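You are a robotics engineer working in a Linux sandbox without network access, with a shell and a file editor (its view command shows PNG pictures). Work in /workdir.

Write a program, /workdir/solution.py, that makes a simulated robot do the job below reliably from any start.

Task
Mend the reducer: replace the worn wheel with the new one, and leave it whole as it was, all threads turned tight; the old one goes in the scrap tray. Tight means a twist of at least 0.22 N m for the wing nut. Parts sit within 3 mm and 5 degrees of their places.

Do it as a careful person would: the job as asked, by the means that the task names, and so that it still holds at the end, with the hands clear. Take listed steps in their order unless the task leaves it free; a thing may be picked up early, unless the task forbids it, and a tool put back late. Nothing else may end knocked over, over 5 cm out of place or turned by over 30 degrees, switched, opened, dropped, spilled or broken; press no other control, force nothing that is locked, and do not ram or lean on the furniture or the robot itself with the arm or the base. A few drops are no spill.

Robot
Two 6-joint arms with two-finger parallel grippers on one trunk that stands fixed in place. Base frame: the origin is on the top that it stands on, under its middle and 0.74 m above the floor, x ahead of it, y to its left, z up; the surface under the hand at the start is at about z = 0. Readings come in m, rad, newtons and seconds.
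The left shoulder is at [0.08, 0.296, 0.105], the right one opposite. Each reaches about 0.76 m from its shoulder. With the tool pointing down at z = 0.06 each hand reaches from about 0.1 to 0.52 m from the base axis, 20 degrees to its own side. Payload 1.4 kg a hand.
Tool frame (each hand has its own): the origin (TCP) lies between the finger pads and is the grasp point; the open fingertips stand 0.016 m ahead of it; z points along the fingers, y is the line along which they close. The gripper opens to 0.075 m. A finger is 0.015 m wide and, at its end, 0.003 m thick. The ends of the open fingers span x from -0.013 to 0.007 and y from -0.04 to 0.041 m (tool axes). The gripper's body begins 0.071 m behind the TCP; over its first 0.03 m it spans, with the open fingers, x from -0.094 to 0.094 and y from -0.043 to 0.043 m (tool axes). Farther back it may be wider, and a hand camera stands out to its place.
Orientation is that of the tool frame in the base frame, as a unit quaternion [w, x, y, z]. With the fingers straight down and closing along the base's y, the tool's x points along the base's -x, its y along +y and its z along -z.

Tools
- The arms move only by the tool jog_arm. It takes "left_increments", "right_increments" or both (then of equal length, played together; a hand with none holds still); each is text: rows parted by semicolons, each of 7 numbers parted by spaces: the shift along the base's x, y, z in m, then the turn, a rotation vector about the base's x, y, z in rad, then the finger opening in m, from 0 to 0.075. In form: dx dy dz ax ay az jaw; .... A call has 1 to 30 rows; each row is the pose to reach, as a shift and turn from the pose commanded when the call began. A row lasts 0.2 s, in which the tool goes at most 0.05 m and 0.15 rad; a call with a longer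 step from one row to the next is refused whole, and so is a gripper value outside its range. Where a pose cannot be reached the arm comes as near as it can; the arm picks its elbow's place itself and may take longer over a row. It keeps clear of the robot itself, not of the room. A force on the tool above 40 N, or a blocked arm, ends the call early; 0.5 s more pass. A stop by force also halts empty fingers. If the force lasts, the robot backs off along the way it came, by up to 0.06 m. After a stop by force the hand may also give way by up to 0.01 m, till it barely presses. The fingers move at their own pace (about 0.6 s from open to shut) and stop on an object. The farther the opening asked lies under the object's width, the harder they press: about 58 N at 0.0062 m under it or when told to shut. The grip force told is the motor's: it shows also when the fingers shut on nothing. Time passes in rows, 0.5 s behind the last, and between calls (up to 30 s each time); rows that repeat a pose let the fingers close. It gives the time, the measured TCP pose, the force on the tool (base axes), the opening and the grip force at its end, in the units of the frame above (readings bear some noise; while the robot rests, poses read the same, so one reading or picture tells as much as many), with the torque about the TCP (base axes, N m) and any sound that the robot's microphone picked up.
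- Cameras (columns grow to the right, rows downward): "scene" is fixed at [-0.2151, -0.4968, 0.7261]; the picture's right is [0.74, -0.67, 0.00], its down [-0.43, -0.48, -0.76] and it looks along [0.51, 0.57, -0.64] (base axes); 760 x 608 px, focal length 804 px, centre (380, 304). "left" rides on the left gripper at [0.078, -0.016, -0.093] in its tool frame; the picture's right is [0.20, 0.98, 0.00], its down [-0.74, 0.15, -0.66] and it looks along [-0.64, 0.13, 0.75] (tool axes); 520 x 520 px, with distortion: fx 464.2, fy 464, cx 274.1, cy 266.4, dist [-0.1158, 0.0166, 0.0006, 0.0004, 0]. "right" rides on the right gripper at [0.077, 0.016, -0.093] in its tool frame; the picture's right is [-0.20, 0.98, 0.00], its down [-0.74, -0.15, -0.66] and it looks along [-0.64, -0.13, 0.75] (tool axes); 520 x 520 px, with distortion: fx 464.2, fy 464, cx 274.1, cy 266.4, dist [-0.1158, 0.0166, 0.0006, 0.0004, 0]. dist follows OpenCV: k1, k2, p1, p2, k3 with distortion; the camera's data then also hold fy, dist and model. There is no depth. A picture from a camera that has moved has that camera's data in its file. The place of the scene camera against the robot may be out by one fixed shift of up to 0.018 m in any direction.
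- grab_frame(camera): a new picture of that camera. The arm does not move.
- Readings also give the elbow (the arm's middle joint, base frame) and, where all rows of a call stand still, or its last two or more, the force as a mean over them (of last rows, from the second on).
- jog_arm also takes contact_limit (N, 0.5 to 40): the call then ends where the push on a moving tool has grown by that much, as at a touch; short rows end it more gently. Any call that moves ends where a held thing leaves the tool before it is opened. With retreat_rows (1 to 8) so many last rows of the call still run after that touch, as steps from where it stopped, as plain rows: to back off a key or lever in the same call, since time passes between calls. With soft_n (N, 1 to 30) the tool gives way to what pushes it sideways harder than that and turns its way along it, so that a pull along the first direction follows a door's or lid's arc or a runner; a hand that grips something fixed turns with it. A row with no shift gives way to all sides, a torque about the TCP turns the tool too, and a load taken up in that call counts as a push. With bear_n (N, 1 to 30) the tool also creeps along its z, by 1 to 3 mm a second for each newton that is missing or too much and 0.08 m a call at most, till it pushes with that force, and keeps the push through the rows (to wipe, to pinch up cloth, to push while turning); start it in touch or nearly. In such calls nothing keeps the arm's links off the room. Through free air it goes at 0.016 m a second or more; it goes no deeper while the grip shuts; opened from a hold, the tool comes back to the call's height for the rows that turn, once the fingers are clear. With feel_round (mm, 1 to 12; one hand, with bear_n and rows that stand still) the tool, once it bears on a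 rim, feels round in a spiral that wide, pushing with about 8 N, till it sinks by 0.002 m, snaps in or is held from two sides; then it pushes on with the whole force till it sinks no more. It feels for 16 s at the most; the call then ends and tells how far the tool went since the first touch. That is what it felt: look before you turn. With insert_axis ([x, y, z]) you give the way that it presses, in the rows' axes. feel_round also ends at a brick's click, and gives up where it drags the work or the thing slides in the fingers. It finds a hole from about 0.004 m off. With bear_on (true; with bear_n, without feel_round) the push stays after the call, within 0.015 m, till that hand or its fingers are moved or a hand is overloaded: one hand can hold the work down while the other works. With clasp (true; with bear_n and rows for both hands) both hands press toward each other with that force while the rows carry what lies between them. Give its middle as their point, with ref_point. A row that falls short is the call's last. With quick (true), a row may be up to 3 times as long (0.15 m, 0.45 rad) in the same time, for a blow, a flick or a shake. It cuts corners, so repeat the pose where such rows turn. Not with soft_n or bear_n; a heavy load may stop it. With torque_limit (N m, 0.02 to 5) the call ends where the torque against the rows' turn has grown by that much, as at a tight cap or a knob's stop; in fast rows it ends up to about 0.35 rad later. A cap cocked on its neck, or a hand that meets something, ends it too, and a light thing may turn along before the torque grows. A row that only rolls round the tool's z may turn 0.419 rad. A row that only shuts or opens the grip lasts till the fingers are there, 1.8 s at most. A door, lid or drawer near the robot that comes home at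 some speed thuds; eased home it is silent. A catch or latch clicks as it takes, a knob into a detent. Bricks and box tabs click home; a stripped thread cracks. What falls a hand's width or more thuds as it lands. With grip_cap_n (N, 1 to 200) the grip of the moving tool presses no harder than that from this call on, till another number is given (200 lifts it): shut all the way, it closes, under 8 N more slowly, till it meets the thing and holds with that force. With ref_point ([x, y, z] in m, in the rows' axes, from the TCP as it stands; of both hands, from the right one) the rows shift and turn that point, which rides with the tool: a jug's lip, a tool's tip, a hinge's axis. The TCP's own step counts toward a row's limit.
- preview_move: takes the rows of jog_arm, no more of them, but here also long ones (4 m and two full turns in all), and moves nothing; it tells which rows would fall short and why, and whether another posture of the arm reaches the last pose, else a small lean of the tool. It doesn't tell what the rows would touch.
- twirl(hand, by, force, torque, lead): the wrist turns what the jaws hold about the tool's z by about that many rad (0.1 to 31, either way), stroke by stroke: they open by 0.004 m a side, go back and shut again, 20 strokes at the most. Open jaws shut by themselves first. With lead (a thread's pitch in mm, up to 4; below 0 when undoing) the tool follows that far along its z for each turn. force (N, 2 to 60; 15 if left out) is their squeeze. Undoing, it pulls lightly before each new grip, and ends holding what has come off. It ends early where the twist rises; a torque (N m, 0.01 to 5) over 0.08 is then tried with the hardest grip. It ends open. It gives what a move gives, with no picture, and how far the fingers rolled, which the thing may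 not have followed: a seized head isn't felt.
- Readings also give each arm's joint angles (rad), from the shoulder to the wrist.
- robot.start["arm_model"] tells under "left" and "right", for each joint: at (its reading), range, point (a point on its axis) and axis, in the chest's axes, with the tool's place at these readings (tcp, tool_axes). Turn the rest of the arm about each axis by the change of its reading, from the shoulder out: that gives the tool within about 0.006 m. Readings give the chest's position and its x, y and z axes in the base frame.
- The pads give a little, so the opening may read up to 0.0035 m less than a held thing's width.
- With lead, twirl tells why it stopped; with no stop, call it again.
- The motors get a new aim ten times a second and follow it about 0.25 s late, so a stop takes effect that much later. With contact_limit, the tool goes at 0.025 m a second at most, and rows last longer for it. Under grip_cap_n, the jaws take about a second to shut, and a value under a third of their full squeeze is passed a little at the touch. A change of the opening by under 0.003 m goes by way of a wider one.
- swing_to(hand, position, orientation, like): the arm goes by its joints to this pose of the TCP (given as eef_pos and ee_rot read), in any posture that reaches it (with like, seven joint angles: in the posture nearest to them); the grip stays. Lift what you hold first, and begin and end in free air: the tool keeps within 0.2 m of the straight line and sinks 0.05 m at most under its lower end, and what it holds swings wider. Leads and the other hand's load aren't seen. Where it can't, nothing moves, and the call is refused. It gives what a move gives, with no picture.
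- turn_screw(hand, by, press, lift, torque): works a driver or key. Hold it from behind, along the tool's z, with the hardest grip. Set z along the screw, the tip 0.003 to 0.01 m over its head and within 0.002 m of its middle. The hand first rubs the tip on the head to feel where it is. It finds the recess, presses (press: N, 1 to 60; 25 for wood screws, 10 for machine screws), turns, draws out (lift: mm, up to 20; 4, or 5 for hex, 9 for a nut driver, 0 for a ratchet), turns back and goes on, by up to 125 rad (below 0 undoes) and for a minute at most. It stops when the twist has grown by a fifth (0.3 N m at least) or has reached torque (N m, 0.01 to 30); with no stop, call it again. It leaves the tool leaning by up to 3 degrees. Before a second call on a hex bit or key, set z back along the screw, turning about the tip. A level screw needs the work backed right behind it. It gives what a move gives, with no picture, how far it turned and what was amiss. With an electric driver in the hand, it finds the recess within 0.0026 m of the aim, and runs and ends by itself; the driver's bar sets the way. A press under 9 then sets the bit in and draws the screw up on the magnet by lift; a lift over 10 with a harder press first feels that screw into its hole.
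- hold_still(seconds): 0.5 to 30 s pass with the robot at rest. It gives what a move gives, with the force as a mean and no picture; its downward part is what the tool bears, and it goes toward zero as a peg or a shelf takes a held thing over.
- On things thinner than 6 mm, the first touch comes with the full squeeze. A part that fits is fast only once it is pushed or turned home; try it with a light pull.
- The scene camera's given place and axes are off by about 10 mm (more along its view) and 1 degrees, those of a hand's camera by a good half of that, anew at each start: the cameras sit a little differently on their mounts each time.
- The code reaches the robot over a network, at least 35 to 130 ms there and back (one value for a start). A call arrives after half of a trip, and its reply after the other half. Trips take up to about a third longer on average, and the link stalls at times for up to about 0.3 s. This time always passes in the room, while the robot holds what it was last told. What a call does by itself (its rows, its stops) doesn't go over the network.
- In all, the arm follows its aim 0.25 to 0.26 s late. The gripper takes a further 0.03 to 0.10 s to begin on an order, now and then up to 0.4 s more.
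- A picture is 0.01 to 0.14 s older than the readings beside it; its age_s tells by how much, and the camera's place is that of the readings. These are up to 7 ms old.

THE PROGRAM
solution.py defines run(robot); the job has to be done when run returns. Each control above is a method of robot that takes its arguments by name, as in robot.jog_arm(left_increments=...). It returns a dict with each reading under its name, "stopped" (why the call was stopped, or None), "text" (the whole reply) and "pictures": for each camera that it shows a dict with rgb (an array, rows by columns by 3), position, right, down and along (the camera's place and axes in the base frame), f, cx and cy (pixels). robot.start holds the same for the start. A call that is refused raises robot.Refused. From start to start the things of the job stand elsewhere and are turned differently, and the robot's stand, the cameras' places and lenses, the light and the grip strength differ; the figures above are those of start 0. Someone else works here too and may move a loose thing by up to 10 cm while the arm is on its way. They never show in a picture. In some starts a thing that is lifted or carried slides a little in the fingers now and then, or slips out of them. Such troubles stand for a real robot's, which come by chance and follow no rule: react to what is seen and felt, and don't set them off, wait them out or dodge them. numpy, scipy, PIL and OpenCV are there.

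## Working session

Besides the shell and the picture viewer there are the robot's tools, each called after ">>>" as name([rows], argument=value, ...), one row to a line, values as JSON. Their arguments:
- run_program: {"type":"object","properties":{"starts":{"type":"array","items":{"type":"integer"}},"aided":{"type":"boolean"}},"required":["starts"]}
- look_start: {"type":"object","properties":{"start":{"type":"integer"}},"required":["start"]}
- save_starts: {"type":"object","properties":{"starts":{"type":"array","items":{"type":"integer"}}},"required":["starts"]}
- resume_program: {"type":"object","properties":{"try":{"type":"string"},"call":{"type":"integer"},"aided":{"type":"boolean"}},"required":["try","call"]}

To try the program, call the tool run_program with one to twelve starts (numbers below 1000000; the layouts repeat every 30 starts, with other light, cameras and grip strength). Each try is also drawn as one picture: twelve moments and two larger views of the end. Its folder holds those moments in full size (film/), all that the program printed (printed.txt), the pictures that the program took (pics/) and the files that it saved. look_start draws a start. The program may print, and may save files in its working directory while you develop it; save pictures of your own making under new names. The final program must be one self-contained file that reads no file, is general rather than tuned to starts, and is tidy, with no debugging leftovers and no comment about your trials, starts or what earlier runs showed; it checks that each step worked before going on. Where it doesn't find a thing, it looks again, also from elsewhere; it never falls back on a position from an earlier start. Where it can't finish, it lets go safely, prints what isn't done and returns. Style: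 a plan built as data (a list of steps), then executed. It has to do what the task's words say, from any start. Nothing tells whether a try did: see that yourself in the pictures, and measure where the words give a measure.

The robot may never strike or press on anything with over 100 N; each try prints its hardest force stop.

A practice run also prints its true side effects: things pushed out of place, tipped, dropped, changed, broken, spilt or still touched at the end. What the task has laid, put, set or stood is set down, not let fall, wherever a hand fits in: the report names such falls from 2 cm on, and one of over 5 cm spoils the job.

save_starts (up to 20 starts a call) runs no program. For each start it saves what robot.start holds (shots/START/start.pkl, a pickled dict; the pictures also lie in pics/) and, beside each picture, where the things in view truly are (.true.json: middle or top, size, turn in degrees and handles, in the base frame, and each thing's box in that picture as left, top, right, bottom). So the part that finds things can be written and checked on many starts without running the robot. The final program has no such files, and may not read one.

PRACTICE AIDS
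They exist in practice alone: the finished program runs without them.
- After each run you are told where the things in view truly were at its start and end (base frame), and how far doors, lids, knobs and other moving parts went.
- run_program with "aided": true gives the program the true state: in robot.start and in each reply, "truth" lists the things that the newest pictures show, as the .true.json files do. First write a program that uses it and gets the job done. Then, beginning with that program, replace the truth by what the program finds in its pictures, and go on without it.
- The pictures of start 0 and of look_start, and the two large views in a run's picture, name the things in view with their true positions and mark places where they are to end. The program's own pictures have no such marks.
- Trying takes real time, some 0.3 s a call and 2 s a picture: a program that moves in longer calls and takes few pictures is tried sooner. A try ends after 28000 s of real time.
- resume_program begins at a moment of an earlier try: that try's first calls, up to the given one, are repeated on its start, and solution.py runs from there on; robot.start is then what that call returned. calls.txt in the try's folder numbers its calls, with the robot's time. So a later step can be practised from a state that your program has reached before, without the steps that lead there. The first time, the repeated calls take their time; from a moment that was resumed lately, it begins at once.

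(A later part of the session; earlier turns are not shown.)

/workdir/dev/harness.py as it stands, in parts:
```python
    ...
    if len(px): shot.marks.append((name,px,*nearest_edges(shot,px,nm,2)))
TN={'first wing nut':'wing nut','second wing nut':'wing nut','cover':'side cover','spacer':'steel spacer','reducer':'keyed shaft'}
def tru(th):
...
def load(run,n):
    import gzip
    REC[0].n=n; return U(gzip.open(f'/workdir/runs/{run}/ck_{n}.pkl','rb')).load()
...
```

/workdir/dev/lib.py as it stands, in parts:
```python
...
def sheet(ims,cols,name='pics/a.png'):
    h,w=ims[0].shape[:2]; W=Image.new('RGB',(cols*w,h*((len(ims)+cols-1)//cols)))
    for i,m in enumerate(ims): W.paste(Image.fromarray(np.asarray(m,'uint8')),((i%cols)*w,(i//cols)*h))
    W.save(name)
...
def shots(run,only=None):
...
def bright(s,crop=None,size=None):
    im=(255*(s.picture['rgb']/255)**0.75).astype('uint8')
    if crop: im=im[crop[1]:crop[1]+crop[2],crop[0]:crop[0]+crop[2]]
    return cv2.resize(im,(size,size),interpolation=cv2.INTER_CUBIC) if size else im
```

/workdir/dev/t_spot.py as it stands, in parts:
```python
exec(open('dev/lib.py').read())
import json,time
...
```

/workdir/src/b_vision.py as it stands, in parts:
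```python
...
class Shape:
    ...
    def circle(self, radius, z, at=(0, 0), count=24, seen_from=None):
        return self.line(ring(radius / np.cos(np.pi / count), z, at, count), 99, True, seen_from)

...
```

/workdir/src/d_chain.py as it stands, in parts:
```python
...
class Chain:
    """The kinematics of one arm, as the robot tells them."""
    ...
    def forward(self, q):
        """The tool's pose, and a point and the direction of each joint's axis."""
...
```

```bash
cd /workdir && wc -l src/*; grep -v -E ' spin | travel ' runs/022_start15/log.txt | sed -n '/===== 4/,$p' | grep -v -E 'sight True' | cut -c1-170 | sed -e 's/first wing nut/N1/;s/second wing nut/N2/' | head -135
```

```text
  124 src/a_geometry.py
  279 src/b_vision.py
  106 src/c_shapes.py
   43 src/d_chain.py
  221 src/e_arm.py
  116 src/f_things.py
  264 src/g_bench.py
  322 src/h_job.py
   26 src/i_run.py
 1501 total
[58 74s] ===== 4 take off the N1
[61 81s] on_peg True sc 0.80/0.80/0.80 n121 N1 [247.  110.6  58.1] y-89.6 l0.0 TRUE [260 110 58] y-90.0 l0
[71 90s] grasp  left hand [246.9 109.3  74.6] y-90.0 l0.2 w 13.0 calls 9 N1 [246.8 110.4  58.1] y-89.8 l0.0
[91 162s] on_peg True sc 0.79/0.79/0.79 n124 N1 [247.2 111.1  63.8] y67.0 l0.0 TRUE [260 110 64] y67.0 l0
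[94 162s] next_leg cost 1.1 grip 180 goal [272. 272.   0.] y180.0 l0.0 None N1 [247.2 111.1  63.8] y67.0 l0.0
[94 162s] take N1 3.14 ...
[100 169s]  grasp  left hand [246.4 110.7  77.9] y-113.1 l0.4 w 12.7 calls 6 N1 [247.  110.9  63.8] y67.1 l0.0
[101 170s]  feed True to 70.8 calls 1 N1 [247.7 110.1  71.7] y67.0 l0.1
[102 171s]  feed True to 74.0 calls 1 N1 [246.5 111.5  73. ] y67.1 l0.3
[103 171s]  check_hold  sc 0.68/0.71 n87 local [-0.1  0.2 13.7] rot [ 0.3 -0.3] N1 [246.5 111.   73.3] y67.0 l0.4 TRUE [259 110 73] y66.0 l0
[103 171s] take  N1 [246.5 111.   73.3] y67.0 l0.4
[103 171s] set_down N1 [272. 272.   0.] y180.0 l0.0 ...
[105 177s]  check_hold  sc 0.79/0.80 n85 local [-0.2  0.1 13.6] rot [ 0.5 -0.2] N1 [272.8 272.4  13.4] y179.0 l0.4 TRUE [287 271 13] y179.0 l0
[108 182s]  let_go  N1 [273.3 272.3   2.2] y180.0 l0.0
[109 182s]  follow True sc 0.84 n119 N1 [272.4 271.7   1.1] y-179.9 l0.0 TRUE [287 271 0] y-180.0 l0
[109 182s] set_down  N1 [272.4 271.7   1.1] y-179.9 l0.0
[109 182s] ===== 5 take off the N2
[111 186s] on_peg True sc 0.80/0.79/0.79 n121 N2 [166.5 190.1  58. ] y-89.6 l0.0 TRUE [180 190 58] y-90.0 l0
[119 193s] grasp  left hand [167.  190.2  75. ] y-89.4 l0.1 w 12.7 calls 7 N2 [167.2 190.3  58. ] y-89.6 l0.0
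[139 264s] on_peg True sc 0.82/0.83/0.83 n118 N2 [166.6 190.6  64.5] y123.8 l0.0 TRUE [180 190 64] y123.0 l0
[142 264s] next_leg cost 0.1 grip 180 goal [128.  36.   0.] y110.0 l0.0 None N2 [166.6 190.6  64.5] y123.8 l0.0
[142 264s] take N2 3.14 ...
[148 270s]  grasp  left hand [166.9 190.5  82. ] y-56.5 l0.2 w 12.7 calls 6 N2 [166.9 190.6  64.5] y123.7 l0.0
[149 272s]  feed True to 71.5 calls 1 N2 [166.8 190.   71.2] y123.6 l0.3
[150 272s]  feed True to 74.0 calls 1 N2 [166.6 191.   74.6] y123.5 l0.2
[151 272s]  check_hold  sc 0.80/0.82 n99 local [ 0.3 -0.  17.9] rot [0.4 0. ] N2 [166.5 191.3  74.1] y122.5 l0.4 TRUE [180 190 74] y122.0 l0
[151 272s] take  N2 [166.5 191.3  74.1] y122.5 l0.4
[151 272s] set_down N2 [128.  36.   0.] y110.0 l0.0 ...
[153 276s]  check_hold  sc 0.71/0.71 n99 local [ 0.2 -0.  18.1] rot [0.5 0.1] N2 [127.9  36.8  11.8] y110.1 l0.3 TRUE [141 37 10] y109.0 l1
[156 280s]  let_go  N2 [127.7  35.3   1.2] y110.0 l0.0
[157 280s]  follow True sc 0.79 n119 N2 [128.5  36.2   1.1] y110.0 l0.0 TRUE [141 36 0] y109.0 l0
[157 280s] set_down  N2 [128.5  36.2   1.1] y110.0 l0.0
[157 280s] ===== 6 take off the cover
[159 284s] on_peg True sc 0.81/0.81/0.81 n259 cover [207.1 150.9  47.9] y-179.6 l0.0 TRUE [220 150 48] y-90.0 l0
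[161 284s]  ! preview_move: left hand would fall short: row 14, 15 (row 14: joint 6 at its end (1 is at the shoulder); short by 0.001 m and 2.025 rad; another posture of 
[162 284s]  ! preview_move: left hand would fall short: row 14, 15 (row 14: joint 6 at its end (1 is at the shoulder); short by 0.001 m and 2.025 rad; another posture of 
[162 284s] next_leg cost 0.0 grip 135 goal [252. 376.   0.] y-120.0 l0.0 None cover [207.1 150.9  47.9] y-179.6 l0.0
[162 284s] take cover 2.36 ...
[168 292s]  grasp  left hand [206.9 150.1  75.2] y-45.1 l0.3 w 37.2 calls 6 cover [207.  150.5  47.9] y-179.7 l0.0
[169 294s]  feed True to 54.9 calls 1 cover [207.3 151.7  53.7] y-179.8 l0.2
[170 295s]  feed True to 64.5 calls 1 cover [207.1 150.9  63.5] y-179.9 l0.1
[171 296s]  feed True to 74.0 calls 1 cover [206.7 150.5  72.8] y-179.7 l0.2
[172 297s]  feed True to 83.5 calls 1 cover [207.3 150.3  81.9] y-179.7 l0.1
[173 298s]  feed True to 93.0 calls 1 cover [207.1 150.5  92. ] y-179.8 l0.2
[174 298s]  check_hold  sc 0.83/0.83 n235 local [ 0.2  0.1 27.1] rot [ 0.2 -0.1] cover [207.2 150.6  92.2] y-180.0 l0.1 TRUE [221 150 92] y-90.0 l0
[174 298s] take  cover [207.2 150.6  92.2] y-180.0 l0.1
[174 298s] set_down cover [252. 376.   0.] y-120.0 l0.0 ...
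[177 303s]  check_hold  sc 0.84/0.84 n235 local [ 0.2  0.1 27. ] rot [ 0.2 -0.2] cover [250.7 376.8  11.3] y-120.1 l0.3 TRUE [265 377 10] y-30.0 l0
[180 308s]  let_go  cover [252.2 377.3   1.2] y-120.0 l0.0
[181 308s]  follow True sc 0.87 n235 cover [252.1 377.2   1.2] y-120.0 l0.0 TRUE [266 377 0] y-30.0 l0
[181 308s] set_down  cover [252.1 377.2   1.2] y-120.0 l0.0
[181 308s] ===== 7 take off the spacer
[183 312s] on_peg True sc 0.78/0.79/0.79 n59 spacer [207.1 150.6  50.2] y-179.7 l0.0 TRUE [220 150 50] y-90.0 l0
[186 312s] next_leg cost 0.0 grip 140 goal [360. 248.   0.] y-150.0 l0.0 None spacer [207.1 150.6  50.2] y-179.7 l0.0
[186 312s] take spacer 2.44 ...
[192 318s]  grasp  left hand [206.9 151.   67.1] y-39.5 l0.1 w 20.6 calls 6 spacer [206.9 150.7  50.2] y-179.7 l0.0
[193 320s]  feed True to 57.2 calls 1 spacer [207.1 150.7  55.7] y-179.8 l0.2
[194 321s]  feed True to 69.1 calls 1 spacer [207.3 151.1  69.4] y-179.7 l0.1
[195 323s]  feed True to 81.1 calls 1 spacer [206.5 150.   80.5] y-179.5 l0.1
[196 324s]  feed True to 93.0 calls 1 spacer [207.6 150.6  91.7] y-179.7 l0.3
[197 324s]  check_hold  sc 0.78/0.73 n59 local [ 0.  -0.  16.9] rot [-0.   0.1] spacer [207.4 150.7  91.7] y-179.7 l0.4 TRUE [221 150 91] y-90.0 l0
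[197 324s] take  spacer [207.4 150.7  91.7] y-179.7 l0.4
[197 324s] set_down spacer [360. 248.   0.] y-150.0 l0.0 ...
[199 328s]  check_hold  sc 0.85/0.85 n59 local [ 0.1 -0.1 16.7] rot [0.1 0.2] spacer [360.6 249.2  14.2] y-150.1 l0.3 TRUE [375 249 12] y-60.0 l0
[202 332s]  let_go  spacer [360.9 247.9   1.2] y-149.9 l0.0
[203 332s]  follow True sc 0.91 n81 spacer [360.6 248.4   2. ] y-149.9 l0.0 TRUE [375 248 0] y-60.0 l0
[203 332s] set_down  spacer [360.6 248.4   2. ] y-149.9 l0.0
[203 332s] ===== 8 put the worn wheel in the scrap tray
[205 337s] on_peg True sc 0.72/0.72/0.72 n163 worn wheel [206.8 150.7  18.4] y-179.2 l0.0 TRUE [220 150 18] y-180.0 l0
[207 337s] next_leg cost 0.0 grip 140 goal [ 166.4 -101.     3.9] y151.0 l0.0 scrap tray worn wheel [206.8 150.7  18.4] y-179.2 l0.0
[207 337s] take worn wheel 2.44 ...
[216 346s]  grasp  left hand [206.7 150.5  54.4] y-39.3 l0.2 w 29.3 calls 9 worn wheel [206.6 150.5  18.4] y-179.3 l0.0
[217 348s]  feed True to 25.4 calls 1 worn wheel [206.7 150.7  22.6] y-179.4 l0.2
[218 349s]  feed True to 36.6 calls 1 worn wheel [206.2 150.1  33.5] y-179.1 l0.2
[219 350s]  feed True to 47.9 calls 1 worn wheel [206.7 151.1  45.4] y-179.1 l0.0
[220 352s]  feed True to 59.2 calls 1 worn wheel [206.7 150.4  56.8] y-179.4 l0.1
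[221 353s]  feed True to 70.5 calls 1 worn wheel [206.9 150.7  68.5] y-179.3 l0.0
[222 354s]  feed True to 81.7 calls 1 worn wheel [206.4 149.9  80.4] y-179.4 l0.1
[223 356s]  feed True to 93.0 calls 1 worn wheel [207.5 149.5  90.6] y-179.4 l0.1
[224 356s]  check_hold  sc 0.74/0.75 n178 local [-0.2 -0.  36. ] rot [0.4 0.1] worn wheel [207.5 149.4  90.7] y-179.2 l0.3 TRUE [221 149 90] y-180.0 l0
[224 356s] take  worn wheel [207.5 149.4  90.7] y-179.2 l0.3
[224 356s] set_down worn wheel [ 166.4 -101.     3.9] y151.0 l0.0 ...
[226 359s]  recognise True sc 0.77/0.77/0.77 n241 scrap tray [161.4 -97.9   2.5] y-79.3 l0.0 TRUE [174 -99 0] y100.0 l0
[229 362s]  check_hold  sc 0.81/0.81 n178 local [-0.2  0.  35.9] rot [ 0.5 -0.1] worn wheel [161.8 -98.6  16.3] y151.1 l0.3 TRUE [173 -99 12] y150.0 l1
[232 367s]  let_go  worn wheel [ 161.9 -100.     7.3] y151.0 l0.0
[233 367s]  follow True sc 0.81 n211 worn wheel [160.8 -99.4   7. ] y150.9 l0.0 TRUE [173 -99 4] y150.0 l0
[233 367s] set_down  worn wheel [160.8 -99.4   7. ] y150.9 l0.0
[233 367s] ===== 9 fit the new wheel
[233 367s] find new wheel ...
[235 372s]  recognise True sc 0.86/0.86/0.58 n218 new wheel [331.3 152.6   0.9] y9.4 l0.0 TRUE [344 152 0] y9.0 l0
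[235 372s] find  new wheel [331.3 152.6   0.9] y9.4 l0.0
[237 372s] next_leg cost 3.6 grip 50 goal [206.6 150.5  18. ] y-179.0 l0.0 reducer new wheel [331.3 152.6   0.9] y9.4 l0.0
[237 372s] take new wheel 0.87 ...
[239 375s]   follow True sc 0.83 n216 new wheel [331.3 152.9   0.7] y9.2 l0.0 TRUE [344 152 0] y9.0 l0
[242 378s]   follow True sc 0.86 n203 new wheel [331.  152.7   0.7] y9.1 l0.0 TRUE [344 152 0] y9.0 l0
[249 385s]  grasp  left hand [331.3 152.9  38.1] y59.2 l0.3 w 29.3 calls 12 new wheel [331.  152.7   0.7] y9.1 l0.0
[251 386s]  check_hold  sc 0.87/0.87 n179 local [ 0.1  0.  37.3] rot [ 0.2 -0.2] new wheel [330.2 154.6  10.1] y9.2 l0.9 TRUE [344 154 8] y9.0 l1
[251 386s] take  new wheel [330.2 154.6  10.1] y9.2 l0.9
[251 386s] slide_on new wheel [206.6 150.5  18. ] y-179.0 l0.0 ...
[253 393s]  check_hold  sc 0.31/0.49 n180 local [ 1.8 -0.7 38.7] rot [1.2 0.3] new wheel [206.6 150.5  96.8] y-178.3 l1.7 TRUE [221 150 93] y179.0 l4
[257 396s]  check_hold  sc 0.50/0.83 n181 local [ 1.1 -0.  39.8] rot [3.6 0. ] new wheel [206.4 149.5  91.3] y179.3 l2.5 TRUE [220 149 89] y179.0 l2
[260 399s]  feed True to 85.0 calls 1 new wheel [205.8 149.8  84.7] y-179.1 l0.3
[261 400s]  feed True to 78.6 calls 1 new wheel [205.8 149.4  78.6] y-179.1 l0.3
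[262 401s]  feed True to 72.3 calls 1 new wheel [206.1 150.2  72.6] y-179.0 l0.3
[263 402s]  feed True to 65.9 calls 1 new wheel [206.4 150.   65.5] y-179.1 l0.3
[264 403s]  feed True to 59.5 calls 1 new wheel [206.3 150.3  59.6] y-179.2 l0.3
[265 404s]  feed True to 53.2 calls 1 new wheel [205.8 149.9  53.2] y-179.3 l0.3
[266 405s]  feed True to 46.8 calls 1 new wheel [206.8 150.6  46.7] y-179.0 l0.2
[267 406s]  feed True to 40.5 calls 1 new wheel [206.7 150.9  40.3] y-179.2 l0.2
[268 407s]  feed True to 34.1 calls 1 new wheel [206.8 150.6  33.9] y-179.2 l0.2
[269 408s]  feed True to 27.7 calls 1 new wheel [206.2 150.   27. ] y-179.3 l0.2
[270 409s]  feed True to 21.4 calls 1 new wheel [206.8 150.7  20.8] y-179.0 l0.1
[271 410s]  feed True to 15.0 calls 1 new wheel [206.5 150.5  17.8] y-179.1 l0.0
[273 414s]  let_go  new wheel [206.5 150.5  17.8] y-179.1 l0.0
[274 414s]  on_peg True sc 0.65/0.64/0.64 n173 new wheel [206.9 150.8  18. ] y-179.1 l0.0 TRUE [220 150 18] y-180.0 l0
[274 414s] slide_on  new wheel [206.9 150.8  18. ] y-179.1 l0.0
[274 414s] ===== 10 fit the spacer
[274 414s] find spacer ...
[276 418s]  recognise True sc 0.94 n83 spacer [360.9 249.3   1.8] y-149.9 l0.0 TRUE [375 248 0] y-60.0 l0
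[276 418s] find  spacer [360.9 249.3   1.8] y-149.9 l0.0
[278 418s] next_leg cost 0.0 grip 140 goal [206.9 150.8  50. ] y-179.7 l0.0 reducer spacer [360.9 249.3   1.8] y-149.9 l0.0
[278 418s] take spacer 2.44 ...
[280 420s]   follow True sc 0.89 n83 spacer [360.7 248.2   1.7] y-149.9 l0.0 TRUE [375 248 0] y-60.0 l0
[284 423s]   follow True sc 0.89 n83 spacer [360.9 248.7   1.8] y-149.9 l0.0 TRUE [375 248 0] y-60.0 l0
[287 427s]  grasp  left hand [360.6 249.3  18.9] y-9.8 l0.2 w 20.6 calls 9 spacer [360.9 248.7   1.8] y-149.9 l0.0
[289 429s]  check_hold  sc 0.85/0.85 n59 local [-0.6 -0.1 17.1] rot [-0.   0.2] spacer [362.1 248.9  13.6] y-149.9 l0.1 TRUE [376 248 11] y-60.0 l0
[289 429s] take  spacer [362.1 248.9  13.6] y-149.9 l0.1
[289 429s] slide_on spacer [206.9 150.8  50. ] y-179.7 l0.0 ...
[291 432s]  check_hold  sc 0.77/0.66 n60 local [-0.6 -0.1 17.1] rot [-0.1  0.2] spacer [207.6 150.9 101.1] y-179.6 l0.4 TRUE [221 151 101] y-90.0 l0
[294 434s]  check_hold  sc 0.82/0.76 n59 local [-0.6 -0.1 17.2] rot [-0.1  0.2] spacer [206.5 151.2  91.9] y-179.9 l0.2 TRUE [220 150 92] y-90.0 l0
[300 439s]  feed True to 85.0 calls 1 spacer [206.7 150.5  87.5] y-179.9 l0.2
[301 440s]  feed True to 78.7 calls 1 spacer [207.  150.7  81.3] y-179.7 l0.2
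[302 441s]  feed True to 72.3 calls 1 spacer [206.6 150.6  72.8] y-179.8 l0.2
[303 442s]  feed True to 66.0 calls 1 spacer [206.4 150.3  65.5] y-179.5 l0.1
[304 444s]  feed True to 59.7 calls 1 spacer [206.7 150.7  59.3] y-179.8 l0.1
```

```bash
cd /workdir && sed -n '/===== 8/,$p' runs/022_start22/log.txt | grep -E 'next_leg|!|recog|find' | cut -c1-260; sed -n '/===== 8/,/Trace/p' runs/022_start4/log.txt | cut -c1-200
```

```text
[208 332s]  ! preview_move: left hand would fall short: row 23, 24, 25 (row 23: the arm would meet the robot's body; short by 0.0 m and 0.192 rad; another posture of the arm reaches the last pose)
[208 332s] next_leg cost 0.0 grip 120 goal [116. -44.   0.] y160.0 l0.0 None worn wheel [220.5  48.7  18.2] y-179.6 l0.0
[229 356s] find worn wheel ...
[231 358s]  recognise True sc 0.78/0.78/0.78 n218 worn wheel [116.1 -44.6   0.2] y160.1 l0.0 TRUE [116 -43 0] y160.0 l0
[231 358s] find  worn wheel [116.1 -44.6   0.2] y160.1 l0.0
[232 358s]  ! preview_move: left hand would fall short: row 23, 24, 25 (row 23: the arm would meet the robot's body; short by 0.0 m and 0.175 rad; another posture of the arm reaches the last pose)
[233 358s]  ! preview_move: left hand would fall short: row 23, 24, 25 (row 23: the arm would meet the robot's body; short by 0.0 m and 0.175 rad; another posture of the arm reaches the last pose)
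[233 358s] next_leg cost 0.0 grip 120 goal [116. -44.   0.] y160.0 l0.0 None worn wheel [116.1 -44.6   0.2] y160.1 l0.0
[249 373s] find worn wheel ...
[251 375s]  recognise True sc 0.80/0.81/0.80 n218 worn wheel [115.6 -45.3   0.2] y160.1 l0.0 TRUE [116 -43 0] y160.0 l0
[251 375s] find  worn wheel [115.6 -45.3   0.2] y160.1 l0.0
[252 375s]  ! preview_move: left hand would fall short: row 23, 24, 25 (row 23: the arm would meet the robot's body; short by 0.0 m and 0.157 rad; another posture of the arm reaches the last pose)
[253 375s]  ! preview_move: left hand would fall short: row 23, 24, 25 (row 23: the arm would meet the robot's body; short by 0.0 m and 0.175 rad; another posture of the arm reaches the last pose)
[253 375s] next_leg cost 0.0 grip 120 goal [116. -44.   0.] y160.0 l0.0 None worn wheel [115.6 -45.3   0.2] y160.1 l0.0
[187 303s] ===== 8 put the worn wheel in the scrap tray
[188 307s] travel  right hand [ 190.6 -175.1  120. ] y44.4 l0.6 w 74.8 calls 1
[189 307s] sight True sc 0.95 n225 reducer [ 217.9 -145.7    0. ] y0.7 l0.0 TRUE [220 -150 4] y-180.0 l0
[189 307s] on_peg True sc 0.65/0.64/0.50 n152 worn wheel [ 217.9 -145.7   18.5] y1.0 l0.0 TRUE [220 -150 18] y-180.0 l0
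[191 307s]  ! preview_move: right hand would fall short: row 9, 10, 11, 12, 13, 14, 15 (row 9: joint 6 at its end (1 is at the shoulder); short by 0.001 m and 2.915 rad; another posture of the arm rea
[191 307s] next_leg cost 0.0 grip 40 goal [ 116.3 -503.6    5. ] y-96.0 l0.0 scrap tray worn wheel [ 217.9 -145.7   18.5] y1.0 l0.0
[191 307s] take worn wheel 0.70 ...
[192 310s]   travel  right hand [ 216.5 -145.7  115.2] y41.7 l0.2 w 37.6 calls 1
[193 310s]   sight True sc 0.95 n178 reducer [ 218.  -145.8    0. ] y0.7 l0.0 TRUE [220 -150 4] y-180.0 l0
[196 312s]   sight True sc 0.95 n153 reducer [ 218.2 -146.     0. ] y0.6 l0.0 TRUE [220 -150 4] y-180.0 l0
[199 315s]  grasp  right hand [ 217.6 -146.4   55.1] y41.1 l0.2 w 29.6 calls 8 worn wheel [ 218.2 -146.    18.5] y0.9 l0.0
[200 317s]  feed True to 25.5 calls 1 worn wheel [ 217.7 -145.7   25.4] y0.8 l0.2
[201 318s]  feed True to 36.7 calls 1 worn wheel [ 217.5 -146.3   34.7] y0.9 l0.2
[202 319s]  feed True to 48.0 calls 1 worn wheel [ 217.8 -146.3   45.7] y0.9 l0.3
[203 320s]  feed True to 59.2 calls 1 worn wheel [ 217.7 -146.3   57.7] y0.9 l0.3
[204 322s]  feed True to 70.5 calls 1 worn wheel [ 217.6 -146.2   68.4] y0.9 l0.4
[205 323s]  feed True to 81.7 calls 1 worn wheel [ 218.  -146.5   79.6] y0.9 l0.4
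[206 324s]  feed True to 93.0 calls 1 worn wheel [ 217.8 -146.3   92.4] y1.0 l0.3
[207 324s] Traceback (most recent call last):
```

```bash
cd /workdir && cat > dev/show.py <<'E'
exec(open('dev/lib.py').read())
# usage: show.py size cols run:n,n,n run:a-b
size,cols=int(sys.argv[1]),int(sys.argv[2]); ims=[]
for arg in sys.argv[3:]:
    run,ns=arg.split(':'); run=os.path.basename(glob.glob(f'runs/{run.replace("_","_start")}')[0]); want=set()
    for x in ns.split(','):
        a,*b=x.split('-'); want|=set(range(int(a),int(b[0] if b else a)+1))
    for n,s in shots(run,want).items():
        im=bright(s,size=size).copy(); f=size/520
        if not os.environ.get('PLAIN'):
            for name,px,off,st in getattr(s,'marks',[]):
                for p,o,w in zip(px,off,st): cv2.circle(im,(int(((p[0]+.5)*f-.5)*16),int(((p[1]+.5)*f-.5)*16)),14,(0,255,0) if abs(o)<1 and w>0.15 else (255,0,0),-1,cv2.LINE_AA,4)
        cv2.putText(im,f'{run.replace("_start","_")}:{n}',(5,size-8),0,0.5,(255,255,0),1); ims.append(im)
sheet(ims,cols)
E
python3 dev/show.py 440 3 022_15:251,253,257,327 022_4:196,207; grep -B6 Traceback runs/022_start15/log.txt | cut -c1-200
python3 - <<'E'
exec(open('/workdir/dev/lib.py').read())
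M=pickle.load(open('runs/022_start15/moves.pkl','rb')); ch=Chain(pickle.load(open('shots/15/start.pkl','rb')),'left')
for m in M:
    if 94<m['n']<=101: print(m['n'],[p if np.isscalar(p) else ch.forward(p)[0][:3,3] for p in m['path'][-1:]],ch.forward(m['q'])[0][:3,3],ch.forward(m['aim'])[0][:3,3],m['droop']*1e3,m['F'])
E
```

```text
[325 464s] take  cover [253.6 378.1  12.7] y-120.1 l0.5
[325 464s] slide_on cover [207.  150.6  48. ] y-179.7 l0.0 ...
[326 468s]  travel  left hand [211.2 150.1 130.1] y-44.6 l0.9 w 37.2 calls 1
[327 468s]  check_hold  sc 0.83/0.83 n235 local [ 0.5  0.2 28.2] rot [ 0.1 -0.4] cover [210.9 150.2 101.9] y-179.4 l0.7 TRUE [224 149 101] y-90.0 l1
[327 468s]  sight False sc 0.99 n19 reducer [207.  150.6   0. ] y-179.7 l0.0 TRUE [220 150 4] y180.0 l0
[327 468s]  sight False sc 0.53/0.74/0.94 n22 reducer [207.  150.6   0. ] y-179.7 l0.0 TRUE [220 150 4] y180.0 l0
[327 468s] Traceback (most recent call last):
95 [array([255.55,  98.48, 107.81])] [255.9  99.3 106.4] [254.59  98.08 105.8 ] [-2.18  0.58 -1.41 -0.46  1.45 -1.45] [2.0, -1.3, 1.6]
97 [array([254.3 ,  97.07,  94.78])] [254.2  97.3  94.1] [252.71  96.47  91.19] [-1.91  0.58 -2.74  0.79  1.45 -1.45] [-1.2, 1.8, 0.5]
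99 [array([253.99,  96.67,  82.67])] [253.8  96.4  81.7] [252.1   96.28  78.13] [-1.9   0.83 -4.06  2.29  1.45 -1.45] [1.0, -0.4, 1.2]
100 [6.199999999999999] [253.5  96.6  79.6] [252.1   96.28  78.13] [-1.9   0.83 -4.06  2.29  1.45 -1.45] [-0.8, 0.5, 0.8]
101 [array([254.08,  96.53,  86.61])] [254.8  95.9  87.6] [255.22  94.9   91.05] [-1.9   0.83 -4.06  2.29  1.45 -1.45] [-0.4, 1.4, -2.1]
```

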